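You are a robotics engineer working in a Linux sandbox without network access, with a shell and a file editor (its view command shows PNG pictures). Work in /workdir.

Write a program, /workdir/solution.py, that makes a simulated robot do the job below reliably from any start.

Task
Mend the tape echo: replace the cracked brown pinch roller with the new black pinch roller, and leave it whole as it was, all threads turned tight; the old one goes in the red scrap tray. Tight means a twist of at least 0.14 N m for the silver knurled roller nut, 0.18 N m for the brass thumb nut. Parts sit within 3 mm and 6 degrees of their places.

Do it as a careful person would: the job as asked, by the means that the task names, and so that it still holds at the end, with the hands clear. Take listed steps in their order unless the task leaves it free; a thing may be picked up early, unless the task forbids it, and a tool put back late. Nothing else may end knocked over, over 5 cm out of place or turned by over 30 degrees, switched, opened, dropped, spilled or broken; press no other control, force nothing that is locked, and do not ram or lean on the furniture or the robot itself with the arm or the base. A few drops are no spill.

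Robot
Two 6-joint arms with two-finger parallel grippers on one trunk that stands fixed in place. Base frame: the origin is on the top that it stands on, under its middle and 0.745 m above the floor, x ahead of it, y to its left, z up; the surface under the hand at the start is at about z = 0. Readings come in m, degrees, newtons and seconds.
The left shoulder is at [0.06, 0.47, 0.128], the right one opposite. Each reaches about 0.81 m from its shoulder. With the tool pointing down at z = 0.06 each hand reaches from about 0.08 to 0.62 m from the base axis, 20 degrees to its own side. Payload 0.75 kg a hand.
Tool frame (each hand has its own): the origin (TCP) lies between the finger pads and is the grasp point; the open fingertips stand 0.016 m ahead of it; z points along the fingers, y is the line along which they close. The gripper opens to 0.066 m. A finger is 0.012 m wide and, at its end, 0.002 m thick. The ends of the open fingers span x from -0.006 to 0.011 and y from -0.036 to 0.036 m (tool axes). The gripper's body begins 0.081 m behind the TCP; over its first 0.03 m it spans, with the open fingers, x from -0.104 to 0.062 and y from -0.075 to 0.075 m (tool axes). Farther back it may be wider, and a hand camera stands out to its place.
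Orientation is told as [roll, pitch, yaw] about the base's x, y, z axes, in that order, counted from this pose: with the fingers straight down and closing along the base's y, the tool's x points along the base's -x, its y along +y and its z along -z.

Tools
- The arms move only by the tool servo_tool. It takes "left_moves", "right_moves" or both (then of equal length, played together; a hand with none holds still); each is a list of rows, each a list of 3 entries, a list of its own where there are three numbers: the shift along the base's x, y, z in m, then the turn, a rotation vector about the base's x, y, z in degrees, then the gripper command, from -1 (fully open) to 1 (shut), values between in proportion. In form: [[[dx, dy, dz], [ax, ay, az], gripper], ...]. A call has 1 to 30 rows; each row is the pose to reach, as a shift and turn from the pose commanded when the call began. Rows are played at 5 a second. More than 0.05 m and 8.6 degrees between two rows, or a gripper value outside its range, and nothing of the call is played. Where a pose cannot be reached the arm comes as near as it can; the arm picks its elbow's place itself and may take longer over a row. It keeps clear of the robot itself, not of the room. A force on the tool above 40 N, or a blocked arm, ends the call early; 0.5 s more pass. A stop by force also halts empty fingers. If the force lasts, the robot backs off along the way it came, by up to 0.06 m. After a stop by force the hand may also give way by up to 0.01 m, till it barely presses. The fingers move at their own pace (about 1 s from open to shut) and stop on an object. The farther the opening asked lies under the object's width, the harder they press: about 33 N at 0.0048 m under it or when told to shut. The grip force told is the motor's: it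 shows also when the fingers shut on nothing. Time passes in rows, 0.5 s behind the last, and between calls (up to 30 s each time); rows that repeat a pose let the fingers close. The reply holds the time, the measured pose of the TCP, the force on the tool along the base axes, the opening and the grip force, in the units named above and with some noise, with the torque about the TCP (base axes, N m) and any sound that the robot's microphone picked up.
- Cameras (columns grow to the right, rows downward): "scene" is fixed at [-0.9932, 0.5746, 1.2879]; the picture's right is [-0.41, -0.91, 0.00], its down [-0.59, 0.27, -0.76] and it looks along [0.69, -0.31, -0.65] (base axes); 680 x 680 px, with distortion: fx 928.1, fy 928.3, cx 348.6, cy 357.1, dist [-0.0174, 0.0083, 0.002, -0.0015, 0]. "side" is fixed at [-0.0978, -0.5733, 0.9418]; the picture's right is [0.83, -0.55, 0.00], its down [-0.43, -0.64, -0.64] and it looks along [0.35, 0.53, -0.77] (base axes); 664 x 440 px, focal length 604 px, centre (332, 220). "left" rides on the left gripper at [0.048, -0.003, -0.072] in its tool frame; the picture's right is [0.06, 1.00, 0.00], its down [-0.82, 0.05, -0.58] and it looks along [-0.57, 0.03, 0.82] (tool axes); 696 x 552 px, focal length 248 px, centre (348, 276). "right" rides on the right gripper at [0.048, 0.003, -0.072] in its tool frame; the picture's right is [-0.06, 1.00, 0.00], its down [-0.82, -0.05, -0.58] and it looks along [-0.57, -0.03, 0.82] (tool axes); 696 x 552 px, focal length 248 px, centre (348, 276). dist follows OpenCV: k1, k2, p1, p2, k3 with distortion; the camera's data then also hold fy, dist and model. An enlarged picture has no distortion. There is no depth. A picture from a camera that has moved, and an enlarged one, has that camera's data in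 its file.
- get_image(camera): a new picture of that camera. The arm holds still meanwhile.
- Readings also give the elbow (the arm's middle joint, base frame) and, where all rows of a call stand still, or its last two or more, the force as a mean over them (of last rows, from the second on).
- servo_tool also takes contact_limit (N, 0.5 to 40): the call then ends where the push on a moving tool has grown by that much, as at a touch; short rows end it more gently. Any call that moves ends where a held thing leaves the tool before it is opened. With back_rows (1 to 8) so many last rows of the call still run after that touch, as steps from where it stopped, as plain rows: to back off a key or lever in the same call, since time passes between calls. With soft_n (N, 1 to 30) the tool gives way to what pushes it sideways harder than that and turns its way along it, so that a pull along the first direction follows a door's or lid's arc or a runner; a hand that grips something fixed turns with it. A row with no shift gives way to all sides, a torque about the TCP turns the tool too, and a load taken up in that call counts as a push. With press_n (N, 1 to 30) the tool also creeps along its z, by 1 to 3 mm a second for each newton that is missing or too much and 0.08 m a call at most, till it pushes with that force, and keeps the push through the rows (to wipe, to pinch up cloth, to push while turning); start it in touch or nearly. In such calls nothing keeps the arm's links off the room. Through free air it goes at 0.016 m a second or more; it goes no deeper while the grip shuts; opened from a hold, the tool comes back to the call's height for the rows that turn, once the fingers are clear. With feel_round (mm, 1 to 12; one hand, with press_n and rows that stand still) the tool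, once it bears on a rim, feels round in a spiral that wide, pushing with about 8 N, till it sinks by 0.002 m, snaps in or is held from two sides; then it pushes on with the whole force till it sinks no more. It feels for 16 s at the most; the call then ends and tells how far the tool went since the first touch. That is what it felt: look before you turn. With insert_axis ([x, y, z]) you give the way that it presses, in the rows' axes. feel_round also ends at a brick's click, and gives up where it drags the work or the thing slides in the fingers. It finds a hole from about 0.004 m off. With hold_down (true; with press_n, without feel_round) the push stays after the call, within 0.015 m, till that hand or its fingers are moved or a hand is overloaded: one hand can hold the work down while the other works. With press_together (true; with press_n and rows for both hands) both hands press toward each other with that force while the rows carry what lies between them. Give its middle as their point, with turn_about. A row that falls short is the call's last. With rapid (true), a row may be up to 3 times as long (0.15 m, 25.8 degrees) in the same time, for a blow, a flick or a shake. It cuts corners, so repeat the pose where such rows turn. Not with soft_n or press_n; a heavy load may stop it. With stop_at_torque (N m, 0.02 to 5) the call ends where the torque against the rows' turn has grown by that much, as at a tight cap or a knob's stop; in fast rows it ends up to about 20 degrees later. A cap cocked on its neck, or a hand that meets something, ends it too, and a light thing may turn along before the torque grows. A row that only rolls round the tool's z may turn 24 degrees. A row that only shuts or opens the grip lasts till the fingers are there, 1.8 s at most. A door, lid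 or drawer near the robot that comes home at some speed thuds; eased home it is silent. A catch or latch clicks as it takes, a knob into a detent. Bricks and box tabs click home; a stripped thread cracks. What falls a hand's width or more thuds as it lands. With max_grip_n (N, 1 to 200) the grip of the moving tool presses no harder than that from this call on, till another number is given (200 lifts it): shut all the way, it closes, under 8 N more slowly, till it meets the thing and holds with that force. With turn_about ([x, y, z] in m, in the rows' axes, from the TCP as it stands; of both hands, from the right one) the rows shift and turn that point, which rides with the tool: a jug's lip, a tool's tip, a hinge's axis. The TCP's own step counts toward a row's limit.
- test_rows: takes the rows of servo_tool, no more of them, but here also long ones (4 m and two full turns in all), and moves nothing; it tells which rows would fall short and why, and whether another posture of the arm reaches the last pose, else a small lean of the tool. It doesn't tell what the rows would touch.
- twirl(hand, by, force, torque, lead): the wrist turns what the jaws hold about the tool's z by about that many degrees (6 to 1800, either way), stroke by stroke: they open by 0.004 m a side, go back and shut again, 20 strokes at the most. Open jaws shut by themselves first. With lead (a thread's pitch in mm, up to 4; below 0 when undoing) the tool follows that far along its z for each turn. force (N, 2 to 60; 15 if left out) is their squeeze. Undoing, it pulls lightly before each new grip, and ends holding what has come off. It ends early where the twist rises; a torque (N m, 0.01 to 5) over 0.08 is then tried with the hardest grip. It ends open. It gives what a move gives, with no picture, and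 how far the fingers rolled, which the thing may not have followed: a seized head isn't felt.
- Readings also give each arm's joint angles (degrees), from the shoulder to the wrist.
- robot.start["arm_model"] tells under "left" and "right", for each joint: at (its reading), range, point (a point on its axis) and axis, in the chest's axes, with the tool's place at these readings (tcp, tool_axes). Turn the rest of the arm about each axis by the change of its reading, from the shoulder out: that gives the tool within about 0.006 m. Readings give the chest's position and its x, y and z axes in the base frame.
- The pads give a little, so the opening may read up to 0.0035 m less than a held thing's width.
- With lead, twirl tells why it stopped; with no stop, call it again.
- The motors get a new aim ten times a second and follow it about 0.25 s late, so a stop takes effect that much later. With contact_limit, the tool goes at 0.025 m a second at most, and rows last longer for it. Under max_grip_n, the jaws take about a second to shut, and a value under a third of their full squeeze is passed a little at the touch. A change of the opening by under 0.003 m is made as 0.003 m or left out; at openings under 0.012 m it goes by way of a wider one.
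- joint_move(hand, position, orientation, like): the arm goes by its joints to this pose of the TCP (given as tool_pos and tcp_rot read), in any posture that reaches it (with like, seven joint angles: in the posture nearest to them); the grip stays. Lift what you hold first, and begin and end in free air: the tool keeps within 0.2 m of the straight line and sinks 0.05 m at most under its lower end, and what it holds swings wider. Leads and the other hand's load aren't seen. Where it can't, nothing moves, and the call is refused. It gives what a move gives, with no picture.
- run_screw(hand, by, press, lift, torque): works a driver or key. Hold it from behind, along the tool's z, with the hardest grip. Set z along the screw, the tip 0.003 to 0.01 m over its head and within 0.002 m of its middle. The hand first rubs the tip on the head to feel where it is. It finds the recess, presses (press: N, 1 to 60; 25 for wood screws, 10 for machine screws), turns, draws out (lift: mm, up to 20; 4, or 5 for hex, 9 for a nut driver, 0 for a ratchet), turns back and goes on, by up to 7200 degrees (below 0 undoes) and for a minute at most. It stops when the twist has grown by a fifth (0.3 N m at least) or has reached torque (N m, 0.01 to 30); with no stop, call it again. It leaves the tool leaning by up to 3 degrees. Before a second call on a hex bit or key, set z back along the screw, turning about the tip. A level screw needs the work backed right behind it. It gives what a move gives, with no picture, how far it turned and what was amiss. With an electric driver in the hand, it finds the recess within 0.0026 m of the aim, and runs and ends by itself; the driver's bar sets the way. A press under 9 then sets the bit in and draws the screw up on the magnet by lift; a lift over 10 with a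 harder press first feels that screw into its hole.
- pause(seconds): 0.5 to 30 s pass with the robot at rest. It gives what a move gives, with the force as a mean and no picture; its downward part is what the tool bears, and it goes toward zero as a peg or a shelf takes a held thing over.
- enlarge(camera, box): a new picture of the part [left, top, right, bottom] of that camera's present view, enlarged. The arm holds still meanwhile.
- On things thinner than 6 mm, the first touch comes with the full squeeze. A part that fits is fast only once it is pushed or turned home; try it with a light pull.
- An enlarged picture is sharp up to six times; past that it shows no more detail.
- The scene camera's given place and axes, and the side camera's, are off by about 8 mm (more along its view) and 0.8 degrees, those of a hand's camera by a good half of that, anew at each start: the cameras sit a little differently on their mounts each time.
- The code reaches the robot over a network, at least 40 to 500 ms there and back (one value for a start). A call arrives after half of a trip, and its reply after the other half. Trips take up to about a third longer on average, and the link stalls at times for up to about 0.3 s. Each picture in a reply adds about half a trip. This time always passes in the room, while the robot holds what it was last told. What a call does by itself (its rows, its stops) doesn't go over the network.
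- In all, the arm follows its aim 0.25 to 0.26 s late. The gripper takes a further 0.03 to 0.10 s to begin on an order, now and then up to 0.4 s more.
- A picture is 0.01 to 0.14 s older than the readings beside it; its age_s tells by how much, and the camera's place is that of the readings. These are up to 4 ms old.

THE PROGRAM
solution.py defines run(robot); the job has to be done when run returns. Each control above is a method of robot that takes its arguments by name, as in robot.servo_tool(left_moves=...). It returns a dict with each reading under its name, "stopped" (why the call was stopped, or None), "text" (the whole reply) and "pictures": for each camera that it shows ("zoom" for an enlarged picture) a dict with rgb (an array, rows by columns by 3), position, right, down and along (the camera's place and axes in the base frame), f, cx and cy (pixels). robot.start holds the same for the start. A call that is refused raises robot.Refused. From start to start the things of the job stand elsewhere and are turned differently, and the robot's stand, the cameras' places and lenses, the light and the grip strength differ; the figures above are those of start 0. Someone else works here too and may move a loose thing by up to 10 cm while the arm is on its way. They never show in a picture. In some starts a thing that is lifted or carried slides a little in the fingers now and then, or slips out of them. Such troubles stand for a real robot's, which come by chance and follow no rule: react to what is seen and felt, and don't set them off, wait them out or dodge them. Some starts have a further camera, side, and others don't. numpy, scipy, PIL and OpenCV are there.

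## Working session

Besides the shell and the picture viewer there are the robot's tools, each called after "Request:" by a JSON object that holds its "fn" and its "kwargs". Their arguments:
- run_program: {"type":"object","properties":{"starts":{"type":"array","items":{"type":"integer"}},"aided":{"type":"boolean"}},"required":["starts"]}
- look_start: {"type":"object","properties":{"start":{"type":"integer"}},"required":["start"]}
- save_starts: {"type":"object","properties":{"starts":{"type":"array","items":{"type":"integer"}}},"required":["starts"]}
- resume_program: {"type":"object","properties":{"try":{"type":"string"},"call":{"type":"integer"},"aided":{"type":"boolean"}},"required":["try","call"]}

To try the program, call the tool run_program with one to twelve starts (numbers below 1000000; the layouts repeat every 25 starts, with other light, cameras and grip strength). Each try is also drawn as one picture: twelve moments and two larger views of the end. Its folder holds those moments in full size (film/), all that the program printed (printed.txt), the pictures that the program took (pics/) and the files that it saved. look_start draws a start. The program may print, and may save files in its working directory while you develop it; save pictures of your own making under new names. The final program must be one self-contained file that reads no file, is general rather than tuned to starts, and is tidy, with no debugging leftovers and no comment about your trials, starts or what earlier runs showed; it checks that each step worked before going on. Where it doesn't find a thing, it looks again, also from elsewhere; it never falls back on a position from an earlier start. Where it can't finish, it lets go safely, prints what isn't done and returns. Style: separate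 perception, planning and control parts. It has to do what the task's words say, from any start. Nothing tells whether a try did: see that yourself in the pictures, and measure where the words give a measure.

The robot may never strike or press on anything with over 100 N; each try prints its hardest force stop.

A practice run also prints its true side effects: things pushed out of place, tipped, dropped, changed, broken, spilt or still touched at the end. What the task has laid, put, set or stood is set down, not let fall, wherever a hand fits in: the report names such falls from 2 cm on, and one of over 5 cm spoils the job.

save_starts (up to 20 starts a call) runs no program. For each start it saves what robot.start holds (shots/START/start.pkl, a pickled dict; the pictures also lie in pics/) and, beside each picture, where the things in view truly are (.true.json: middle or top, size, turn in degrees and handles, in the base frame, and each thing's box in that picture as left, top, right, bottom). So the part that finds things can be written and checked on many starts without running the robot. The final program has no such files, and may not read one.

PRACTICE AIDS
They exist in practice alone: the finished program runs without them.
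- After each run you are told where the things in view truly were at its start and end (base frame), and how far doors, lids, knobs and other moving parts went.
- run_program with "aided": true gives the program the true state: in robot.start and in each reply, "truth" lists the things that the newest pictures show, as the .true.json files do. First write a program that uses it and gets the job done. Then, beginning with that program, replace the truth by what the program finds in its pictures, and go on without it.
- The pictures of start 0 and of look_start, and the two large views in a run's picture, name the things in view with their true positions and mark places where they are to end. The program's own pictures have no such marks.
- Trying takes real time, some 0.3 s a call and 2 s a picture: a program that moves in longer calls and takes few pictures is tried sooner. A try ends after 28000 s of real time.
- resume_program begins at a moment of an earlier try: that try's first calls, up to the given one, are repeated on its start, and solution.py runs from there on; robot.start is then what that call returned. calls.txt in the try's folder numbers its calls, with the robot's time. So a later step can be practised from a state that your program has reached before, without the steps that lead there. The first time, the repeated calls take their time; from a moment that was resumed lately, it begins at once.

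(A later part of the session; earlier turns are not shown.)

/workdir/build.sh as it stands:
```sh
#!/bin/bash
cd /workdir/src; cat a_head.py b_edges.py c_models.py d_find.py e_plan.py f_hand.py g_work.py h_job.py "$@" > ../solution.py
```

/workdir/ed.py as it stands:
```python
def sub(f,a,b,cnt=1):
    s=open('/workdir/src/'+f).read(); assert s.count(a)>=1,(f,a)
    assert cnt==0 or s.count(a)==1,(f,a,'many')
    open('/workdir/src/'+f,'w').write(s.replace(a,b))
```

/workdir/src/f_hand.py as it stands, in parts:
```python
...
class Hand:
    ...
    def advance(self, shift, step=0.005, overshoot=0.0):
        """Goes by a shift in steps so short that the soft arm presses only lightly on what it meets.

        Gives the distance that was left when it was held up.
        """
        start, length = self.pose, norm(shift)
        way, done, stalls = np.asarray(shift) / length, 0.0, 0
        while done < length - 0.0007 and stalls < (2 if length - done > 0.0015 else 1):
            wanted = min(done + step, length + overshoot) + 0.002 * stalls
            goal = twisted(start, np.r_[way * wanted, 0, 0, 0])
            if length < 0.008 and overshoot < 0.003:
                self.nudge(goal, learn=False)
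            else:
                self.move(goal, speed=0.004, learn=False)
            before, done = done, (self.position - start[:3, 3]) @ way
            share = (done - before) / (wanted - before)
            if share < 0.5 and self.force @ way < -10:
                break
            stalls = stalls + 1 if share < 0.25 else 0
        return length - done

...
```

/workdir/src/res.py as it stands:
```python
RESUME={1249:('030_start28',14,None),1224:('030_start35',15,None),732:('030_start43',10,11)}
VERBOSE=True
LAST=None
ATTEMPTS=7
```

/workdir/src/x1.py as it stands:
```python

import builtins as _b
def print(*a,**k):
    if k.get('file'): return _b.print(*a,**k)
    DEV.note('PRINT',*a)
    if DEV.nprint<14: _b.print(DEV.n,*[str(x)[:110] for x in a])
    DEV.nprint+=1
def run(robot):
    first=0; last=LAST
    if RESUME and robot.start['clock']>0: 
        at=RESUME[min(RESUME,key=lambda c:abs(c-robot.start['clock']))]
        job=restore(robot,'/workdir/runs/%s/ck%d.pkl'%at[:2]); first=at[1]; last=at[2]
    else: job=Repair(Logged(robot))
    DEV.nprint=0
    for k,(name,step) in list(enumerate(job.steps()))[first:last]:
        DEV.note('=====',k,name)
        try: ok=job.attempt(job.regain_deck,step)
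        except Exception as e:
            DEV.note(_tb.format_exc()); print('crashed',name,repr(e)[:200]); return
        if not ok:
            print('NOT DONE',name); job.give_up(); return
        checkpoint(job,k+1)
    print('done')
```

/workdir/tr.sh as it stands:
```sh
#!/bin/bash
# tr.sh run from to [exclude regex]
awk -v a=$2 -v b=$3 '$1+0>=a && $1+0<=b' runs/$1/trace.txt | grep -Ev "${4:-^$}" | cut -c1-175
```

Request:
{"fn": "resume_program", "kwargs": {"try": "030_start28", "call": 610}}

```text
start 28: the program ran to its end; ended at 1767 s after 261 calls; force stops 0; side effects: none; picture: runs/033_start28/film.png
truly, at the start (base frame, m): tape echo deck middle [0.26, -0.183, 0.069], turned -112.0 degrees; new black pinch roller middle [0.196, -0.452, 0.014], turned 72.0 degrees; green deck lid middle [0.282, -0.192, 0.109], turned -112.0 degrees; brass thumb nut middle [0.311, -0.121, 0.13], turned -112.0 degrees; brass thumb nut middle [0.254, -0.263, 0.131], turned -112.0 degrees; echo scrap top [0.216, 0.141, 0.004], turned -75.0 degrees; yellow tour t-shirt middle [0.357, 0.486, 0.031], its own corners (two of the hem, then the upper outer ends) [[0.368, 0.454, 0.009], [0.375, 0.48, 0.001], [0.443, 0.544, 0.001], [0.257, 0.458, 0.002]], the middle of its top edge [0.34, 0.529, 0.002], 21% lying open; spare part board middle [0.242, -0.405, 0.009], turned -85.0 degrees; tape echo leaflet middle [0.574, -0.387, 0.133], turned -102.0 degrees
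truly, at the end (base frame, m): tape echo deck middle [0.26, -0.183, 0.069], turned -112.0 degrees; new black pinch roller middle [0.273, -0.214, 0.081], turned 69.0 degrees; green deck lid middle [0.283, -0.191, 0.109], turned -111.0 degrees; brass thumb nut middle [0.311, -0.121, 0.13], turned -52.0 degrees; brass thumb nut middle [0.254, -0.263, 0.131], turned -57.0 degrees; cracked brown pinch roller middle [0.214, 0.141, 0.011], turned -105.0 degrees; echo scrap top [0.216, 0.14, 0.004], turned -75.0 degrees; yellow tour t-shirt middle [0.357, 0.486, 0.031], its own corners (two of the hem, then the upper outer ends) [[0.368, 0.454, 0.009], [0.375, 0.48, 0.001], [0.443, 0.544, 0.001], [0.257, 0.458, 0.002]], the middle of its top edge [0.34, 0.529, 0.002], 21% lying open; spare part board middle [0.242, -0.405, 0.009], turned -85.0 degrees; tape echo leaflet middle [0.574, -0.387, 0.133], turned -102.0 degrees; red scrap tray middle [0.216, 0.14, 0.015], turned -75.0 degrees
687 Setback: the right brass thumb nut has tipped in the fingers
871 done
```

```bash
cd /workdir && ./tr.sh 033_start28 632 715 'roll |grip|stroke' | head -110
```

```text
632 1294s   fit_in lid [-0.0 0.0 0.0 -0.0 -0.0 -0.0] m104 s0.92 d0.2
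632 1294s   see_load held (-12.6 -0.8 72.8 y0 l13.7)
632 1294s   fit_in deck [-0.0 -0.3 0.4 -0.0 0.0 0.0] m52 s1.00 d1.2
632 1294s   line_up 9 load (0.2 -0.4 90.2 y0 l0.5)
633 1296s   nudge [0.7 -0.2 -1.2 0.1 -0.4 -0.0] r (4.6 0.6 162.0 y0 l14.1) F[-2, -2, -2] Mz-0.05 w55.5 g32
634 1298s   nudge [0.7 0.2 1.6 0.9 -0.6 -0.1] r (4.7 0.6 157.4 y0 l14.3) F[-1, -1, -4] Mz0.04 w55.5 g33
635 1300s   nudge [0.5 -0.4 0.3 1.2 -0.7 -0.0] r (5.0 1.4 154.8 y0 l14.5) F[-1, 1, -1] Mz-0.02 w55.5 g33
635 1300s   advance 3 of 7.7 left -1.3 r (5.0 1.4 154.8 y0 l14.5) F[-1, 1, -1] Mz-0.02 w55.5 g33
635 1300s   lower_to 82.5: load (-1.0 -1.0 81.3 y0 l1.9)
637 1303s   advance 2 of 11.3 left -0.1 r (5.2 2.4 143.4 y1 l14.5) F[0, 2, 2] Mz0.06 w55.5 g32
637 1303s   lower_to 70.0: load (-0.7 0.6 69.9 y1 l1.5)
640 1307s  fit_in deck [0.8 1.8 -1.0 -0.5 0.3 0.2] m221 s0.93 d0.3
640 1307s  fit_in lid [-0.3 -1.4 -0.4 1.5 -0.6 -0.3] m126 s0.98 d0.3
640 1307s  _note lid (0.0 0.0 70.0 y-0 l0.0)
641 1307s  fit_in deck [-0.5 -0.9 0.3 0.2 -0.2 -0.1] m126 s1.00 d0.9
641 1307s  fit_in lid [0.1 1.1 -0.3 0.0 -0.0 0.4] m123 s0.95 d0.1
641 1307s  find_play (0.1 1.1 70.0 y0 l0.0)
642 1310s  CHECKPOINT 15
642 1310s  ===== 15 fit the right brass thumb nut
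642 1310s  >reach_for right brass thumb nut
643 1315s   travel 1 (-84.9 -109.2 138.0 y75 l0.0) miss 1.1
644 1315s   fit_in deck [-1.8 0.4 -0.6 0.3 -0.6 -0.2] m251 s0.92 d0.2
644 1315s   fit_in right brass thumb nut [0.1 -0.1 -0.0 2.1 0.7 0.0] m70 s0.89 d0.6
644 1315s   _note right brass thumb nut (-84.7 -109.2 70.0 y65 l0.0)
646 1320s   nudge [0.2 -0.1 -0.1 0.4 -0.0 -0.0] r (-84.9 -109.0 103.1 y75 l0.4) F[1, 2, 0] Mz-0.02 w40.0 g0
646 1320s   settle 2 [0.2 -0.1 -0.1 0.4 -0.0 -0.0]
647 1320s   fit_in deck [-0.4 -0.1 0.2 -0.1 -0.1 -0.0] m217 s0.92 d0.2
647 1320s   fit_in right brass thumb nut [-0.2 -0.1 0.5 0.1 0.5 0.0] m74 s0.91 d0.4
647 1320s   _note right brass thumb nut (-84.7 -109.4 70.0 y65 l0.0)
649 1324s   advance 2 of 14.9 left -0.0 r (-84.9 -108.7 87.9 y75 l0.5) F[0, 0, -2] Mz0.00 w40.0 g0
652 1330s  travel 2 (-84.6 -108.8 108.1 y75 l0.5) miss 0.1
653 1330s  fit_in right brass thumb nut [0.7 -0.1 0.0 -0.5 1.6 0.0] m62 s0.98 d0.1
653 1330s  see_load held (-0.1 -0.2 18.0 y-0 l0.0)
653 1330s  fit_in deck [0.0 0.1 -0.1 0.0 -0.1 0.0] m179 s0.91 d0.2
653 1330s  >start_thread right brass thumb nut
656 1341s   travel 3 (-13.9 -90.2 170.0 y-135 l0.0) miss 2.2
657 1341s   fit_in right brass thumb nut [0.1 -0.0 -0.0 0.4 2.2 -0.0] m59 s0.91 d0.2
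657 1341s   see_load held (-0.2 -0.2 18.1 y-0 l0.0)
657 1341s   fit_in deck [1.2 0.2 -1.1 0.3 0.8 0.1] m110 s0.97 d0.3
657 1341s   fit_in deck [-0.0 -0.2 -0.0 0.0 -0.0 0.0] m20 s1.00 d0.2
657 1341s   _adopt_landmark [-0.0 -0.2 -0.0]
657 1341s   sight_pin True
658 1344s   travel 1 (0.3 -76.0 166.1 y-135 l0.0) miss 0.7
659 1344s   fit_in right brass thumb nut [0.0 -0.1 -0.0 0.1 2.2 0.0] m60 s0.92 d0.1
659 1344s   see_load held (-0.2 -0.3 18.1 y-0 l0.0)
661 1348s   nudge [-1.3 0.1 -0.3 -0.2 0.7 -0.0] r (1.4 -76.2 158.4 y-135 l0.7) F[0, -1, -1] Mz0.02 w25.7 g33
662 1350s   nudge [-0.3 -0.7 -0.3 -0.4 0.3 -0.0] r (0.5 -75.5 158.4 y-135 l0.5) F[0, 0, -1] Mz0.02 w25.7 g33
663 1351s   nudge [-0.5 0.7 -0.3 -0.2 0.3 0.1] r (0.8 -76.8 158.4 y-135 l0.3) F[-1, 0, -1] Mz0.00 w25.7 g33
664 1353s   nudge [-0.8 -0.2 -0.6 -0.4 0.3 0.1] r (1.0 -76.0 158.7 y-135 l0.5) F[0, 0, 0] Mz0.00 w25.7 g33
664 1353s   settle 5 [-0.8 -0.2 -0.6 -0.4 0.3 0.1]
665 1353s   fit_in right brass thumb nut [0.0 0.0 -0.0 0.2 2.1 -0.0] m59 s0.91 d0.1
665 1353s   see_load held (-0.3 -0.3 18.1 y-0 l0.0)
666 1355s   nudge [0.0 -0.2 -0.8 -0.3 0.3 -0.1] r (0.3 -76.0 158.9 y-135 l0.4) F[-1, -2, -3] Mz0.03 w25.7 g33
666 1355s   settle 1 [0.0 -0.2 -0.8 -0.3 0.3 -0.1]
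667 1355s   fit_in right brass thumb nut [0.0 0.0 -0.0 0.0 2.1 0.0] m60 s0.92 d0.1
667 1355s   see_load held (-0.3 -0.3 18.1 y-0 l0.0)
667 1355s   line_up 10 load (-0.0 -75.9 140.7 y-135 l0.4)
670 1362s   advance 3 of 8.2 left 3.8 r (1.4 -74.2 154.4 y-135 l1.3) F[2, 3, 8] Mz-0.02 w25.7 g32
670 1362s   lower_to 132.5: load (1.2 -73.8 136.3 y-135 l1.3)
672 1365s   travel 2 (0.4 -76.0 166.1 y-135 l0.0) miss 0.9
673 1365s   fit_in right brass thumb nut [-0.0 0.2 0.0 -0.5 -4.6 -0.0] m48 s0.79 d0.2
673 1365s   fit_in right brass thumb nut [-0.8 0.1 0.7 -0.1 -7.8 -0.0] m54 s0.92 d0.4
673 1365s   fit_in right brass thumb nut [-0.7 0.2 0.4 -0.7 -8.8 -0.0] m54 s0.92 d0.4
673 1365s   see_load held (-1.0 -0.1 17.4 y0 l7.8)
675 1370s   nudge [0.7 0.5 -0.9 -0.1 -0.2 -0.0] r (-1.6 -77.6 158.3 y-135 l7.7) F[-1, -1, -1] Mz0.02 w25.7 g33
676 1371s   nudge [0.2 -1.3 -0.0 -0.3 -0.2 -0.1] r (-1.0 -75.8 157.4 y-135 l7.8) F[0, 0, -1] Mz-0.02 w25.7 g34
677 1373s   nudge [0.7 0.5 0.1 0.2 -0.3 -0.1] r (-1.5 -77.5 157.3 y-135 l7.4) F[-1, 0, -1] Mz-0.02 w25.7 g33
678 1375s   nudge [0.7 -1.1 -0.1 -0.1 -0.1 0.0] r (-1.5 -76.0 157.4 y-135 l7.8) F[1, 2, 0] Mz0.02 w25.7 g33
678 1375s   settle 5 [0.7 -1.1 -0.1 -0.1 -0.1 0.0]
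679 1375s   fit_in right brass thumb nut [0.2 -0.0 -0.0 0.4 1.4 0.0] m54 s0.89 d0.2
679 1375s   see_load held (-0.9 -0.1 17.4 y-0 l6.4)
681 1379s   nudge [-0.4 -0.6 0.5 -0.2 0.3 -0.1] r (-0.3 -76.3 156.9 y-135 l6.7) F[1, 2, 1] Mz-0.04 w25.7 g33
682 1380s   nudge [-0.4 -0.8 0.5 -0.2 0.4 -0.1] r (-0.3 -76.2 156.9 y-135 l6.8) F[1, 2, -1] Mz0.01 w25.7 g33
683 1382s   nudge [0.2 1.0 0.5 0.3 0.2 -0.1] r (-0.9 -77.8 156.9 y-135 l6.3) F[-2, -2, -3] Mz0.02 w25.7 g33
684 1384s   nudge [0.2 0.6 0.2 0.0 0.1 -0.1] r (-0.9 -77.5 157.2 y-135 l6.4) F[-1, 0, -2] Mz0.01 w25.7 g33
684 1384s   settle 5 [0.2 0.6 0.2 0.0 0.1 -0.1]
685 1384s   fit_in right brass thumb nut [-0.2 -0.0 -0.0 0.1 -0.8 -0.0] m53 s0.88 d0.2
685 1384s   see_load held (-0.9 -0.1 17.4 y-0 l7.2)
686 1386s   nudge [-0.0 0.2 -0.4 0.7 -0.4 -0.0] r (-0.6 -77.1 157.8 y-135 l6.4) F[0, 0, 0] Mz0.03 w25.7 g33
686 1386s   settle 1 [-0.0 0.2 -0.4 0.7 -0.4 -0.0]
687 1386s   fit_in right brass thumb nut [-0.0 0.1 -0.0 0.0 -0.6 0.0] m50 s0.85 d0.2
687 1386s   fit_in right brass thumb nut [0.1 0.0 -0.4 -0.3 -0.7 0.0] m51 s0.86 d0.4
687 1386s   fit_in right brass thumb nut [0.1 0.0 -0.5 -0.5 -0.7 0.0] m50 s0.85 d0.4
687 1386s   see_load held (-1.0 -0.1 17.4 y-0 l7.8)
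687 1386s   line_up 17 load (0.0 -76.3 140.4 y-135 l1.4)
687 1386s  PRINT Setback: the right brass thumb nut has tipped in the fingers
690 1392s  travel 2 (-1.1 -77.0 198.5 y-135 l6.8) miss 0.3
691 1392s  fit_in right brass thumb nut [0.3 -0.3 -0.0 1.1 1.0 -0.0] m54 s0.90 d0.1
691 1392s  see_load held (-1.0 -0.2 17.4 y-0 l7.0)
691 1392s  fit_in deck [-0.5 0.1 0.0 0.2 0.0 -0.1] m165 s0.92 d0.3
691 1392s  >put (-85.0 -110.0 70.0 y-0 l0.0)
693 1402s   travel 2 (-85.0 -108.8 107.4 y60 l7.0) miss 1.2
694 1402s   fit_in right brass thumb nut [0.1 0.0 0.0 -0.8 0.9 0.0] m55 s0.90 d0.1
694 1402s   see_load held (-1.0 -0.3 17.4 y-0 l6.0)
694 1402s   fit_in deck [0.6 -0.4 0.0 -0.5 -0.3 0.0] m115 s1.00 d0.4
695 1404s   settle 1 [-1.0 0.3 0.5 0.1 -0.0 0.1]
696 1404s   fit_in right brass thumb nut [0.1 0.1 0.0 -0.1 0.4 -0.0] m56 s0.92 d0.1
696 1404s   see_load held (-0.9 -0.2 17.4 y-0 l5.5)
696 1404s   fit_in deck [0.1 0.1 -0.0 -0.0 -0.0 0.0] m106 s1.00 d0.3
696 1404s   line_up 5 load (-84.1 -110.3 81.6 y60 l0.6)
700 1413s   advance 4 of 12.1 left 0.7 r (-84.0 -108.6 87.6 y60 l5.9) F[-1, -3, 4] Mz0.01 w25.7 g33
700 1413s   lower_to 69.5: load (-84.0 -109.5 70.2 y60 l0.4)
703 1416s   fit_in deck [-0.1 -0.2 -0.0 0.1 -0.1 0.1] m219 s1.00 d0.3
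703 1416s   fit_in right brass thumb nut [0.1 -0.1 0.7 -0.4 0.1 -0.0] m64 s0.94 d0.7
703 1416s   _note right brass thumb nut (-83.9 -109.5 70.0 y60 l0.0)
703 1416s  >reach_for right brass thumb nut
704 1419s   travel 1 (-83.9 -109.5 138.0 y70 l0.0) miss 1.7
705 1419s   fit_in deck [-0.1 -0.2 0.4 -0.0 -0.2 -0.0] m225 s0.92 d0.3
705 1419s   fit_in right brass thumb nut [0.1 -0.2 0.3 1.0 -0.7 0.0] m73 s0.94 d0.5
705 1419s   _note right brass thumb nut (-83.6 -109.5 70.0 y60 l0.0)
```

```bash
cd /workdir && ./tr.sh 033_start28 667 671 'fit_in' ; for r in 031_start35 033_start28; do grep -B6 "lower_to 132.5" runs/$r/trace.txt | grep -E "line_up|nudge|lower_to" | cut -c1-150; done
```

```text
667 1355s   see_load held (-0.3 -0.3 18.1 y-0 l0.0)
667 1355s   line_up 10 load (-0.0 -75.9 140.7 y-135 l0.4)
670 1362s   advance 3 of 8.2 left 3.8 r (1.4 -74.2 154.4 y-135 l1.3) F[2, 3, 8] Mz-0.02 w25.7 g32
670 1362s   lower_to 132.5: load (1.2 -73.8 136.3 y-135 l1.3)
652 1302s   line_up 8 load (0.1 -75.7 140.1 y-150 l0.3)
653 1305s   nudge [0.1 0.5 -1.8 0.3 -0.3 -0.0] r (0.1 -76.2 158.3 y-150 l0.1) F[1, 1, 0] Mz0.00 w26.2 g33
654 1306s   nudge [0.5 0.4 -1.9 0.5 -0.4 -0.0] r (-0.2 -76.0 157.2 y-150 l0.4) F[-1, 0, 0] Mz0.02 w26.2 g34
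655 1308s   nudge [-0.0 -0.2 -0.6 0.7 -0.6 -0.0] r (0.4 -75.4 154.8 y-150 l0.7) F[2, 1, 1] Mz0.01 w26.2 g33
656 1310s   nudge [1.0 0.3 -0.5 1.2 -1.0 -0.0] r (-0.4 -75.7 152.3 y-150 l1.3) F[1, 0, -2] Mz-0.04 w26.2 g33
656 1310s   lower_to 132.5: load (-0.8 -76.0 132.9 y-150 l1.3)
754 1505s   line_up 7 load (-0.2 76.1 140.2 y-150 l0.3)
755 1507s   nudge [-0.2 0.2 -2.6 0.2 0.1 0.1] r (0.3 75.9 158.8 y-150 l0.2) F[3, 3, 1] Mz0.00 w25.7 g33
756 1509s   nudge [-0.2 0.7 -0.9 0.8 -0.1 -0.0] r (0.5 75.6 154.7 y-150 l0.8) F[0, 0, -2] Mz0.04 w25.7 g33
757 1510s   nudge [-0.4 0.0 -1.0 1.0 -0.2 -0.0] r (0.7 76.3 152.7 y-150 l1.0) F[0, 0, -3] Mz0.00 w25.7 g33
758 1512s   nudge [-0.2 0.4 -2.0 1.0 -0.3 -0.0] r (0.5 76.0 152.6 y-150 l1.1) F[3, 3, 1] Mz-0.04 w25.7 g33
758 1512s   lower_to 132.5: load (-0.0 75.7 133.5 y-150 l1.1)
666 1355s   nudge [0.0 -0.2 -0.8 -0.3 0.3 -0.1] r (0.3 -76.0 158.9 y-135 l0.4) F[-1, -2, -3] Mz0.03 w25.7 g33
667 1355s   line_up 10 load (-0.0 -75.9 140.7 y-135 l0.4)
670 1362s   lower_to 132.5: load (1.2 -73.8 136.3 y-135 l1.3)
729 1462s   line_up 12 load (0.3 -76.1 140.3 y-135 l0.3)
730 1464s   nudge [-0.5 -0.7 -1.3 0.1 -0.1 0.0] r (1.1 -75.4 157.3 y-135 l0.2) F[0, 0, 0] Mz-0.02 w26.4 g33
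731 1466s   nudge [0.2 0.0 0.3 1.0 -0.5 0.3] r (0.5 -75.8 154.0 y-135 l0.9) F[0, 0, -1] Mz-0.01 w26.4 g33
732 1468s   nudge [-0.7 -0.5 0.9 1.6 -0.7 -0.1] r (1.4 -75.1 150.1 y-135 l1.5) F[2, 0, -3] Mz0.00 w25.7 g33
732 1468s   lower_to 132.5: load (0.9 -75.6 131.4 y-135 l1.5)
815 1642s   line_up 8 load (0.1 76.0 140.0 y-135 l0.5)
816 1644s   nudge [-0.6 -0.8 0.4 0.1 -0.2 0.0] r (0.9 76.3 155.0 y-135 l0.6) F[1, 4, 1] Mz0.01 w25.7 g33
817 1646s   nudge [0.2 -0.4 0.5 0.6 -0.5 0.1] r (0.2 76.2 151.5 y-135 l1.2) F[2, 2, 2] Mz0.00 w25.7 g33
817 1646s   lower_to 132.5: load (-0.1 76.5 133.1 y-135 l1.2)
```

```bash
cd /workdir && python3 - <<'E'
from ed import sub
sub('f_hand.py','''            if length < 0.008 and overshoot < 0.003:
''','''            if length < 0.008 or step < 0.0035:
''')
E
echo "RESUME=None
VERBOSE=True
LAST=None" > src/res.py; ./build.sh dev.py res.py x1.py && python3 -c "import solution" && mkdir -p old/src_034 && cp src/*.py old/src_034/
```

```text
(no output)
```

Request:
{"fn": "run_program", "kwargs": {"starts": [50,53,56,57,58,60,61,63,65,67,68,69]}}

```text
start 50: the program ran to its end; ended at 1438 s after 832 calls; force stops 0; side effects: none; picture: runs/034_start50/film.png
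truly, at the start (base frame, m): tape echo deck middle [0.181, -0.021, 0.069], turned -105.0 degrees; new black pinch roller middle [0.212, -0.237, 0.017], turned 105.0 degrees; green deck lid middle [0.205, -0.027, 0.109], turned -105.0 degrees; brass thumb nut middle [0.224, 0.047, 0.13], turned -105.0 degrees; brass thumb nut middle [0.185, -0.1, 0.131], turned -105.0 degrees; echo scrap top [0.178, 0.313, 0.004], turned -78.0 degrees; tape echo leaflet middle [0.473, -0.26, 0.133], turned -72.0 degrees; red scrap tray middle [0.178, 0.313, 0.015], turned -78.0 degrees; spare part board middle [0.172, -0.24, 0.009], turned -81.0 degrees
truly, at the end (base frame, m): tape echo deck middle [0.181, -0.021, 0.069], turned -105.0 degrees; new black pinch roller middle [0.198, -0.05, 0.081], turned 125.0 degrees; green deck lid middle [0.205, -0.026, 0.109], turned -105.0 degrees; brass thumb nut middle [0.224, 0.047, 0.13], turned -148.0 degrees; brass thumb nut middle [0.185, -0.1, 0.131], turned -63.0 degrees; cracked brown pinch roller middle [0.178, 0.313, 0.011], turned -58.0 degrees; echo scrap top [0.178, 0.312, 0.004], turned -78.0 degrees; red scrap tray middle [0.178, 0.312, 0.015], turned -78.0 degrees; tape echo leaflet middle [0.473, -0.26, 0.133], turned -72.0 degrees; yellow tour t-shirt middle [0.307, 0.636, 0.031], its own corners (two of the hem, then the upper outer ends) [[0.318, 0.604, 0.009], [0.325, 0.63, 0.001], [0.393, 0.694, 0.001], [0.207, 0.609, 0.002]], the middle of its top edge [0.29, 0.679, 0.002], 21% lying open; spare part board middle [0.171, -0.241, 0.009], turned -81.0 degrees
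832 done

start 53: the program ran to its end; ended at 1629 s after 779 calls; force stops 0; side effects: none; picture: runs/034_start53/film.png
truly, at the start (base frame, m): tape echo deck middle [0.26, -0.183, 0.069], turned -112.0 degrees; new black pinch roller middle [0.196, -0.452, 0.014], turned 72.0 degrees; green deck lid middle [0.282, -0.192, 0.109], turned -112.0 degrees; brass thumb nut middle [0.311, -0.121, 0.13], turned -112.0 degrees; brass thumb nut middle [0.254, -0.263, 0.131], turned -112.0 degrees; echo scrap top [0.216, 0.141, 0.004], turned -75.0 degrees; yellow tour t-shirt middle [0.357, 0.486, 0.031], its own corners (two of the hem, then the upper outer ends) [[0.368, 0.454, 0.009], [0.375, 0.48, 0.001], [0.443, 0.544, 0.001], [0.257, 0.458, 0.002]], the middle of its top edge [0.34, 0.529, 0.002], 21% lying open; spare part board middle [0.242, -0.405, 0.009], turned -85.0 degrees; tape echo leaflet middle [0.574, -0.387, 0.133], turned -102.0 degrees
truly, at the end (base frame, m): tape echo deck middle [0.26, -0.183, 0.069], turned -112.0 degrees; new black pinch roller middle [0.274, -0.214, 0.081], turned -125.0 degrees; white spacer collar middle [0.274, -0.214, 0.093], turned -122.0 degrees; green deck lid middle [0.283, -0.191, 0.109], turned -111.0 degrees; silver knurled roller nut middle [0.274, -0.214, 0.104], turned -49.0 degrees; brass thumb nut middle [0.311, -0.121, 0.13], turned -51.0 degrees; brass thumb nut middle [0.254, -0.263, 0.131], turned -53.0 degrees; cracked brown pinch roller middle [0.213, 0.139, 0.011], turned -120.0 degrees; echo scrap top [0.217, 0.14, 0.004], turned -75.0 degrees; yellow tour t-shirt middle [0.357, 0.486, 0.031], its own corners (two of the hem, then the upper outer ends) [[0.368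, 0.454, 0.009], [0.375, 0.48, 0.001], [0.443, 0.544, 0.001], [0.257, 0.458, 0.002]], the middle of its top edge [0.34, 0.529, 0.002], 21% lying open; spare part board middle [0.242, -0.405, 0.009], turned -85.0 degrees; tape echo leaflet middle [0.574, -0.387, 0.133], turned -102.0 degrees; red scrap tray middle [0.217, 0.14, 0.015], turned -75.0 degrees
779 done

start 56: the program ran to its end; ended at 1352 s after 746 calls; force stops 0; side effects: none; picture: runs/034_start56/film.png
truly, at the start (base frame, m): tape echo deck middle [0.205, -0.172, 0.069], turned -67.0 degrees; new black pinch roller middle [0.21, -0.451, 0.015], turned 107.0 degrees; green deck lid middle [0.227, -0.163, 0.109], turned -67.0 degrees; brass thumb nut middle [0.197, -0.093, 0.13], turned -67.0 degrees; brass thumb nut middle [0.257, -0.233, 0.131], turned -67.0 degrees; echo scrap top [0.245, 0.169, 0.004], turned -101.0 degrees; yellow tour t-shirt middle [0.356, 0.486, 0.031], its own corners (two of the hem, then the upper outer ends) [[0.368, 0.454, 0.009], [0.375, 0.48, 0.001], [0.443, 0.544, 0.001], [0.257, 0.459, 0.002]], the middle of its top edge [0.34, 0.53, 0.002], 21% lying open; spare part board middle [0.244, -0.403, 0.009], turned -92.0 degrees; tape echo leaflet middle [0.539, -0.385, 0.133], turned -93.0 degrees; red scrap tray middle [0.245, 0.169, 0.015], turned -101.0 degrees
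truly, at the end (base frame, m): tape echo deck middle [0.205, -0.172, 0.069], turned -67.0 degrees; new black pinch roller middle [0.236, -0.185, 0.081], turned 136.0 degrees; green deck lid middle [0.227, -0.163, 0.109], turned -67.0 degrees; silver knurled roller nut middle [0.236, -0.185, 0.104], turned -4.0 degrees; black head cover middle [0.227, -0.163, 0.093], turned -67.0 degrees; brass thumb nut middle [0.197, -0.093, 0.13], turned -43.0 degrees; brass thumb nut middle [0.257, -0.233, 0.131], turned -12.0 degrees; cracked brown pinch roller middle [0.248, 0.168, 0.011], turned -94.0 degrees; echo scrap top [0.246, 0.167, 0.004], turned -101.0 degrees; yellow tour t-shirt middle [0.356, 0.486, 0.031], its own corners (two of the hem, then the upper outer ends) [[0.368, 0.454, 0.009], [0.375, 0.48, 0.001], [0.443, 0.544, 0.001], [0.257, 0.459, 0.002]], the middle of its top edge [0.34, 0.53, 0.002], 21% lying open; spare part board middle [0.244, -0.403, 0.009], turned -92.0 degrees; tape echo leaflet middle [0.539, -0.385, 0.133], turned -93.0 degrees; red scrap tray middle [0.246, 0.167, 0.015], turned -101.0 degrees
746 done

start 57: the program ran to its end; ended at 1551 s after 832 calls; force stops 0; side effects: none; picture: runs/034_start57/film.png
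truly, at the start (base frame, m): tape echo deck middle [0.272, -0.15, 0.069], turned -53.0 degrees; new black pinch roller middle [0.296, -0.352, 0.013], turned 121.0 degrees; green deck lid middle [0.291, -0.135, 0.109], turned -53.0 degrees; brass thumb nut middle [0.245, -0.075, 0.13], turned -53.0 degrees; brass thumb nut middle [0.337, -0.196, 0.131], turned -53.0 degrees; echo scrap top [0.278, 0.166, 0.004], turned -62.0 degrees; red scrap tray middle [0.278, 0.166, 0.015], turned -62.0 degrees; spare part board middle [0.245, -0.4, 0.009], turned -90.0 degrees; tape echo leaflet middle [0.542, -0.341, 0.133], turned -91.0 degrees
truly, at the end (base frame, m): tape echo deck middle [0.272, -0.15, 0.069], turned -53.0 degrees; new black pinch roller middle [0.306, -0.154, 0.081], turned 132.0 degrees; green deck lid middle [0.291, -0.134, 0.109], turned -53.0 degrees; silver knurled roller nut middle [0.306, -0.154, 0.104], turned -21.0 degrees; black head cover middle [0.291, -0.135, 0.093], turned -53.0 degrees; brass thumb nut middle [0.245, -0.075, 0.13], turned 8.0 degrees; brass thumb nut middle [0.337, -0.196, 0.131], turned 36.0 degrees; cracked brown pinch roller middle [0.278, 0.166, 0.011], turned -101.0 degrees; echo scrap top [0.279, 0.166, 0.004], turned -62.0 degrees; yellow tour t-shirt middle [0.357, 0.486, 0.031], its own corners (two of the hem, then the upper outer ends) [[0.368, 0.454, 0.009], [0.375, 0.48, 0.001], [0.443, 0.544, 0.001], [0.257, 0.458, 0.002]], the middle of its top edge [0.34, 0.529, 0.002], 21% lying open; spare part board middle [0.245, -0.4, 0.009], turned -90.0 degrees; tape echo leaflet middle [0.542, -0.341, 0.133], turned -91.0 degrees; red scrap tray middle [0.279, 0.166, 0.015], turned -62.0 degrees
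832 done

start 58: the program ran to its end; ended at 1757 s after 840 calls; force stops 0; side effects: none; picture: runs/034_start58/film.png
truly, at the start (base frame, m): tape echo deck middle [0.203, -0.131, 0.069], turned -67.0 degrees; new black pinch roller middle [0.196, -0.348, 0.013], turned 43.0 degrees; green deck lid middle [0.225, -0.122, 0.109], turned -67.0 degrees; brass thumb nut middle [0.196, -0.052, 0.13], turned -67.0 degrees; brass thumb nut middle [0.255, -0.192, 0.131], turned -67.0 degrees; echo scrap top [0.213, 0.156, 0.004], turned -80.0 degrees; yellow tour t-shirt middle [0.357, 0.486, 0.031], its own corners (two of the hem, then the upper outer ends) [[0.368, 0.454, 0.009], [0.375, 0.48, 0.001], [0.443, 0.544, 0.001], [0.257, 0.458, 0.002]], the middle of its top edge [0.34, 0.529, 0.002], 21% lying open; spare part board middle [0.248, -0.392, 0.009], turned -91.0 degrees; tape echo leaflet middle [0.573, -0.33, 0.133], turned -92.0 degrees
truly, at the end (base frame, m): tape echo deck middle [0.203, -0.131, 0.069], turned -67.0 degrees; new black pinch roller middle [0.234, -0.144, 0.081], turned -96.0 degrees; white spacer collar middle [0.234, -0.144, 0.093], turned -73.0 degrees; green deck lid middle [0.225, -0.123, 0.109], turned -67.0 degrees; silver knurled roller nut middle [0.235, -0.144, 0.104], turned 12.0 degrees; black head cover middle [0.225, -0.122, 0.093], turned -67.0 degrees; brass thumb nut middle [0.196, -0.052, 0.13], turned -62.0 degrees; brass thumb nut middle [0.255, -0.192, 0.131], turned -13.0 degrees; cracked brown pinch roller middle [0.214, 0.156, 0.011], turned -104.0 degrees; echo scrap top [0.213, 0.155, 0.004], turned -80.0 degrees; yellow tour t-shirt middle [0.357, 0.486, 0.031], its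 own corners (two of the hem, then the upper outer ends) [[0.368, 0.454, 0.009], [0.375, 0.48, 0.001], [0.443, 0.544, 0.001], [0.257, 0.458, 0.002]], the middle of its top edge [0.34, 0.529, 0.002], 21% lying open; spare part board middle [0.248, -0.392, 0.009], turned -92.0 degrees; tape echo leaflet middle [0.573, -0.33, 0.133], turned -92.0 degrees; red scrap tray middle [0.213, 0.155, 0.015], turned -80.0 degrees
751 Setback: the left brass thumb nut slipped out of the fingers
840 done

start 60: the program ran to its end; ended at 1420 s after 860 calls; force stops 0; side effects: none; picture: runs/034_start60/film.png
truly, at the start (base frame, m): tape echo deck middle [0.324, -0.22, 0.069], turned -110.0 degrees; new black pinch roller middle [0.243, -0.5, 0.015], turned 119.0 degrees; green deck lid middle [0.347, -0.229, 0.109], turned -110.0 degrees; brass thumb nut middle [0.373, -0.157, 0.13], turned -110.0 degrees; brass thumb nut middle [0.321, -0.3, 0.131], turned -110.0 degrees; echo scrap top [0.23, 0.077, 0.004], turned -105.0 degrees; yellow tour t-shirt middle [0.356, 0.436, 0.031], its own corners (two of the hem, then the upper outer ends) [[0.368, 0.404, 0.009], [0.375, 0.43, 0.001], [0.443, 0.494, 0.001], [0.257, 0.409, 0.002]], the middle of its top edge [0.34, 0.48, 0.002], 21% lying open; spare part board middle [0.245, -0.449, 0.009], turned -75.0 degrees; tape echo leaflet middle [0.571, -0.393, 0.133], turned -89.0 degrees
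truly, at the end (base frame, m): tape echo deck middle [0.325, -0.22, 0.069], turned -110.0 degrees; new black pinch roller middle [0.338, -0.251, 0.081], turned -172.0 degrees; white spacer collar middle [0.338, -0.251, 0.093], turned -101.0 degrees; green deck lid middle [0.348, -0.228, 0.109], turned -110.0 degrees; brass thumb nut middle [0.373, -0.157, 0.13], turned 91.0 degrees; brass thumb nut middle [0.321, -0.3, 0.131], turned -64.0 degrees; cracked brown pinch roller middle [0.234, 0.073, 0.011], turned -90.0 degrees; echo scrap top [0.231, 0.075, 0.004], turned -105.0 degrees; yellow tour t-shirt middle [0.356, 0.436, 0.031], its own corners (two of the hem, then the upper outer ends) [[0.368, 0.404, 0.009], [0.375, 0.43, 0.001], [0.443, 0.494, 0.001], [0.257, 0.409, 0.002]], the middle of its top edge [0.34, 0.48, 0.002], 21% lying open; spare part board middle [0.245, -0.449, 0.009], turned -75.0 degrees; tape echo leaflet middle [0.571, -0.393, 0.133], turned -89.0 degrees
860 done

start 61: the program ran to its end; ended at 1432 s after 769 calls; force stops 0; side effects: none; picture: runs/034_start61/film.png
truly, at the start (base frame, m): tape echo deck middle [0.288, -0.176, 0.069], turned -67.0 degrees; new black pinch roller middle [0.254, -0.443, 0.017], turned -172.0 degrees; green deck lid middle [0.31, -0.166, 0.109], turned -67.0 degrees; brass thumb nut middle [0.28, -0.096, 0.13], turned -67.0 degrees; brass thumb nut middle [0.34, -0.236, 0.131], turned -67.0 degrees; echo scrap top [0.269, 0.139, 0.004], turned -87.0 degrees; yellow tour t-shirt middle [0.357, 0.486, 0.031], its own corners (two of the hem, then the upper outer ends) [[0.368, 0.454, 0.009], [0.375, 0.48, 0.001], [0.443, 0.544, 0.001], [0.257, 0.458, 0.002]],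 the middle of its top edge [0.34, 0.529, 0.002], 21% lying open; spare part board middle [0.231, -0.407, 0.009], turned -101.0 degrees; tape echo leaflet middle [0.587, -0.411, 0.133], turned -100.0 degrees
truly, at the end (base frame, m): tape echo deck middle [0.288, -0.175, 0.069], turned -67.0 degrees; new black pinch roller middle [0.32, -0.188, 0.081], turned -109.0 degrees; white spacer collar middle [0.32, -0.188, 0.093], turned -87.0 degrees; green deck lid middle [0.309, -0.167, 0.109], turned -66.0 degrees; silver knurled roller nut middle [0.319, -0.188, 0.104], turned -9.0 degrees; brass thumb nut middle [0.28, -0.096, 0.131], turned -12.0 degrees; brass thumb nut middle [0.34, -0.236, 0.131], turned -28.0 degrees; cracked brown pinch roller middle [0.27, 0.138, 0.011], turned -117.0 degrees; echo scrap top [0.27, 0.137, 0.004], turned -87.0 degrees; yellow tour t-shirt middle [0.357, 0.486, 0.031], its own corners (two of the hem, then the upper outer ends) [[0.368, 0.454, 0.009], [0.375, 0.48, 0.001], [0.443, 0.544, 0.001], [0.257, 0.458, 0.002]], the middle of its top edge [0.34, 0.529, 0.002], 21% lying open; spare part board middle [0.231, -0.407, 0.009], turned -101.0 degrees; tape echo leaflet middle [0.587, -0.411, 0.133], turned -100.0 degrees; red scrap tray middle [0.27, 0.137, 0.015], turned -87.0 degrees
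769 done

start 63: the program ran to its end; ended at 1149 s after 604 calls; force stops 0; side effects: none; picture: runs/034_start63/film.png
truly, at the start (base frame, m): tape echo deck middle [0.253, -0.157, 0.069], turned -102.0 degrees; new black pinch roller middle [0.231, -0.439, 0.017], turned -3.0 degrees; green deck lid middle [0.277, -0.162, 0.109], turned -102.0 degrees; brass thumb nut middle [0.293, -0.087, 0.13], turned -102.0 degrees; brass thumb nut middle [0.261, -0.236, 0.131], turned -102.0 degrees; echo scrap top [0.234, 0.099, 0.004], turned -53.0 degrees; yellow tour t-shirt middle [0.357, 0.436, 0.031], its own corners (two of the hem, then the upper outer ends) [[0.368, 0.404, 0.009], [0.375, 0.43, 0.001], [0.443, 0.494, 0.001], [0.257, 0.408, 0.002]], the middle of its top edge [0.34, 0.479, 0.002], 21% lying open; tape echo leaflet middle [0.49, -0.378, 0.133], turned -89.0 degrees; spare part board middle [0.239, -0.41, 0.009], turned -86.0 degrees
truly, at the end (base frame, m): tape echo deck middle [0.258, -0.148, 0.069], turned -103.0 degrees; new black pinch roller middle [0.231, -0.439, 0.017], turned -3.0 degrees; white spacer collar middle [0.222, -0.218, 0.075], turned -148.0 degrees; green deck lid middle [0.271, -0.623, 0.039], turned -84.0 degrees; silver knurled roller nut middle [0.304, -0.234, 0.076], turned 123.0 degrees; black head cover middle [0.105, -0.124, 0.023], turned -103.0 degrees; brass thumb nut middle [0.186, -0.191, 0.076], turned 27.0 degrees; brass thumb nut middle [0.174, -0.241, 0.076], turned 179.0 degrees; cracked brown pinch roller middle [0.276, -0.042, 0.077], turned -108.0 degrees; echo scrap top [0.25, 0.071, 0.004], turned -52.0 degrees; yellow tour t-shirt middle [0.357, 0.436, 0.031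], its own corners (two of the hem, then the upper outer ends) [[0.368, 0.404, 0.009], [0.375, 0.43, 0.001], [0.443, 0.494, 0.001], [0.257, 0.408, 0.002]], the middle of its top edge [0.34, 0.479, 0.002], 21% lying open; tape echo leaflet middle [0.49, -0.378, 0.133], turned -89.0 degrees; spare part board middle [0.239, -0.41, 0.009], turned -86.0 degrees
103 Setback: stopped in row 9 (right hand): the held thing left the tool; the commanded pose is now the measured o
410 Setback: something is in the way of the old roller
442 Setback: something is in the way of the old roller
450 Setback: something is in the way of the old roller
458 Setback: something is in the way of the old roller
489 Setback: something is in the way of the old roller
521 Setback: something is in the way of the old roller
553 Setback: something is in the way of the old roller
561 Setback: something is in the way of the old roller
593 Setback: something is in the way of the old roller
593 NOT DONE put the old roller in the scrap tray

start 65: the program ran to its end; ended at 1547 s after 773 calls; force stops 0; side effects: none; picture: runs/034_start65/film.png
truly, at the start (base frame, m): tape echo deck middle [0.253, -0.074, 0.069], turned -73.0 degrees; new black pinch roller middle [0.24, -0.305, 0.017], turned 38.0 degrees; green deck lid middle [0.276, -0.067, 0.109], turned -73.0 degrees; brass thumb nut middle [0.254, 0.005, 0.13], turned -73.0 degrees; brass thumb nut middle [0.299, -0.14, 0.131], turned -73.0 degrees; echo scrap top [0.24, 0.202, 0.004], turned -86.0 degrees; red scrap tray middle [0.24, 0.202, 0.015], turned -86.0 degrees; spare part board middle [0.196, -0.324, 0.009], turned -100.0 degrees; tape echo leaflet middle [0.572, -0.359, 0.133], turned -98.0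 degrees
truly, at the end (base frame, m): tape echo deck middle [0.253, -0.074, 0.069], turned -73.0 degrees; new black pinch roller middle [0.283, -0.09, 0.081], turned 62.0 degrees; white spacer collar middle [0.283, -0.09, 0.093], turned -1.0 degrees; green deck lid middle [0.277, -0.067, 0.109], turned -73.0 degrees; silver knurled roller nut middle [0.284, -0.09, 0.104], turned 12.0 degrees; brass thumb nut middle [0.254, 0.005, 0.131], turned -81.0 degrees; brass thumb nut middle [0.299, -0.14, 0.131], turned -26.0 degrees; cracked brown pinch roller middle [0.24, 0.202, 0.011], turned -106.0 degrees; echo scrap top [0.24, 0.202, 0.004], turned -86.0 degrees; yellow tour t-shirt middle [0.357, 0.536, 0.031], its own corners (two of the hem, then the upper outer ends) [[0.368, 0.504, 0.009], [0.375, 0.53, 0.001], [0.443, 0.594, 0.001], [0.257, 0.508, 0.002]], the middle of its top edge [0.34, 0.579, 0.002], 21% lying open; spare part board middle [0.195, -0.324, 0.009], turned -100.0 degrees; tape echo leaflet middle [0.572, -0.359, 0.133], turned -98.0 degrees; red scrap tray middle [0.24, 0.202, 0.015], turned -86.0 degrees
773 done

start 67: the program ran to its end; ended at 1400 s after 774 calls; force stops 0; side effects: none; picture: runs/034_start67/film.png
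truly, at the start (base frame, m): tape echo deck middle [0.187, -0.173, 0.069], turned -87.0 degrees; new black pinch roller middle [0.291, -0.396, 0.013], turned 93.0 degrees; green deck lid middle [0.211, -0.172, 0.109], turned -87.0 degrees; brass thumb nut middle [0.207, -0.096, 0.13], turned -87.0 degrees; brass thumb nut middle [0.216, -0.248, 0.131], turned -87.0 degrees; echo scrap top [0.269, 0.164, 0.004], turned -113.0 degrees; yellow tour t-shirt middle [0.357, 0.486, 0.031], its own corners (two of the hem, then the upper outer ends) [[0.368, 0.454, 0.009], [0.375, 0.48, 0.001], [0.443, 0.544, 0.001], [0.257, 0.458, 0.002]], the middle of its top edge [0.34, 0.529, 0.002], 21% lying open; spare part board middle [0.236, -0.387, 0.009], turned -84.0 degrees; tape echo leaflet middle [0.517, -0.305, 0.133], turned -83.0 degrees; red scrap tray middle [0.269, 0.164, 0.015], turned -113.0 degrees
truly, at the end (base frame, m): tape echo deck middle [0.188, -0.173, 0.069], turned -87.0 degrees; new black pinch roller middle [0.212, -0.196, 0.081], turned 143.0 degrees; green deck lid middle [0.211, -0.171, 0.109], turned -87.0 degrees; black head cover middle [0.212, -0.172, 0.093], turned -87.0 degrees; brass thumb nut middle [0.207, -0.096, 0.13], turned -47.0 degrees; brass thumb nut middle [0.216, -0.248, 0.131], turned -40.0 degrees; cracked brown pinch roller middle [0.268, 0.162, 0.011], turned -63.0 degrees; echo scrap top [0.27, 0.163, 0.004], turned -113.0 degrees; yellow tour t-shirt middle [0.357, 0.486, 0.031], its own corners (two of the hem, then the upper outer ends) [[0.368, 0.454, 0.009], [0.375, 0.48, 0.001], [0.443, 0.544, 0.001], [0.257, 0.458, 0.002]], the middle of its top edge [0.34, 0.529, 0.002], 21% lying open; spare part board middle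 [0.236, -0.387, 0.009], turned -84.0 degrees; tape echo leaflet middle [0.517, -0.305, 0.133], turned -83.0 degrees; red scrap tray middle [0.27, 0.163, 0.015], turned -113.0 degrees
774 done

start 68: the program ran to its end; ended at 1618 s after 816 calls; force stops 0; side effects: none; picture: runs/034_start68/film.png
truly, at the start (base frame, m): tape echo deck middle [0.189, -0.179, 0.069], turned -65.0 degrees; new black pinch roller middle [0.19, -0.421, 0.017], turned -145.0 degrees; green deck lid middle [0.211, -0.169, 0.109], turned -65.0 degrees; brass thumb nut middle [0.179, -0.1, 0.13], turned -65.0 degrees; brass thumb nut middle [0.244, -0.237, 0.131], turned -65.0 degrees; echo scrap top [0.204, 0.123, 0.004], turned -109.0 degrees; yellow tour t-shirt middle [0.356, 0.486, 0.031], its own corners (two of the hem, then the upper outer ends) [[0.368, 0.454, 0.009], [0.375, 0.48, 0.001], [0.443, 0.544, 0.001], [0.257, 0.459, 0.002]], the middle of its top edge [0.34, 0.53, 0.002], 21% lying open; spare part board middle [0.231, -0.403, 0.009], turned -88.0 degrees; tape echo leaflet middle [0.553, -0.421, 0.133], turned -101.0 degrees
truly, at the end (base frame, m): tape echo deck middle [0.189, -0.179, 0.069], turned -65.0 degrees; new black pinch roller middle [0.221, -0.191, 0.081], turned -100.0 degrees; white spacer collar middle [0.221, -0.191, 0.093], turned -77.0 degrees; green deck lid middle [0.544, -0.031, 0.05], turned -74.0 degrees; silver knurled roller nut middle [0.221, -0.191, 0.104], turned 2.0 degrees; black head cover middle [0.211, -0.169, 0.093], turned -65.0 degrees; brass thumb nut middle [0.16, -0.259, 0.076], turned 143.0 degrees; brass thumb nut middle [0.181, -0.305, 0.076], turned -159.0 degrees; cracked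 brown pinch roller middle [0.207, 0.121, 0.011], turned -95.0 degrees; echo scrap top [0.205, 0.122, 0.004], turned -109.0 degrees; yellow tour t-shirt middle [0.356, 0.486, 0.031], its own corners (two of the hem, then the upper outer ends) [[0.368, 0.454, 0.009], [0.375, 0.48, 0.001], [0.443, 0.544, 0.001], [0.257, 0.459, 0.002]], the middle of its top edge [0.34, 0.53, 0.002], 21% lying open; spare part board middle [0.231, -0.403, 0.009], turned -88.0 degrees; tape echo leaflet middle [0.553, -0.421, 0.133], turned -101.0 degrees; red scrap tray middle [0.205, 0.122, 0.015], turned -109.0 degrees
600 Setback: the tape echo is not where it was
636 Setback: the tape echo is not where it was
676 Setback: the tape echo is not where it was
711 Setback: the tape echo is not where it was
758 Setback: the lid slipped out of the fingers
772 Setback: the lid is not where it was
784 Setback: the lid is not where it was
800 Setback: the fingers did not close on the lid
814 Setback: the fingers did not close on the lid
814 NOT DONE fit the lid

start 69: the program ran to its end; ended at 1388 s after 841 calls; force stops 0; side effects: none; picture: runs/034_start69/film.png
truly, at the start (base frame, m): tape echo deck middle [0.258, -0.091, 0.069], turned -91.0 degrees; new black pinch roller middle [0.222, -0.323, 0.014], turned 50.0 degrees; green deck lid middle [0.282, -0.091, 0.109], turned -91.0 degrees; brass thumb nut middle [0.283, -0.015, 0.13], turned -91.0 degrees; brass thumb nut middle [0.281, -0.167, 0.131], turned -91.0 degrees; echo scrap top [0.261, 0.199, 0.004], turned -115.0 degrees; red scrap tray middle [0.261, 0.199, 0.015], turned -115.0 degrees; spare part board middle [0.243, -0.368, 0.009], turned -66.0 degrees; tape echo leaflet middle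 [0.527, -0.392, 0.133], turned -77.0 degrees
truly, at the end (base frame, m): tape echo deck middle [0.258, -0.091, 0.069], turned -91.0 degrees; new black pinch roller middle [0.281, -0.115, 0.081], turned 17.0 degrees; white spacer collar middle [0.281, -0.115, 0.093], turned -92.0 degrees; green deck lid middle [0.282, -0.09, 0.109], turned -90.0 degrees; silver knurled roller nut middle [0.282, -0.115, 0.104], turned -32.0 degrees; brass thumb nut middle [0.283, -0.015, 0.13], turned -47.0 degrees; brass thumb nut middle [0.281, -0.167, 0.131], turned -45.0 degrees; cracked brown pinch roller middle [0.261, 0.2, 0.011], turned -76.0 degrees; echo scrap top [0.261, 0.199, 0.004], turned -115.0 degrees; yellow tour t-shirt middle [0.357, 0.536, 0.031], its own corners (two of the hem, then the upper outer ends) [[0.368, 0.504, 0.009], [0.375, 0.53, 0.001], [0.443, 0.594, 0.001], [0.257, 0.508, 0.002]], the middle of its top edge [0.34, 0.579, 0.002], 21% lying open; spare part board middle [0.243, -0.369, 0.009], turned -66.0 degrees; tape echo leaflet middle [0.527, -0.392, 0.133], turned -77.0 degrees; red scrap tray middle [0.261, 0.199, 0.015], turned -115.0 degrees
841 done
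```

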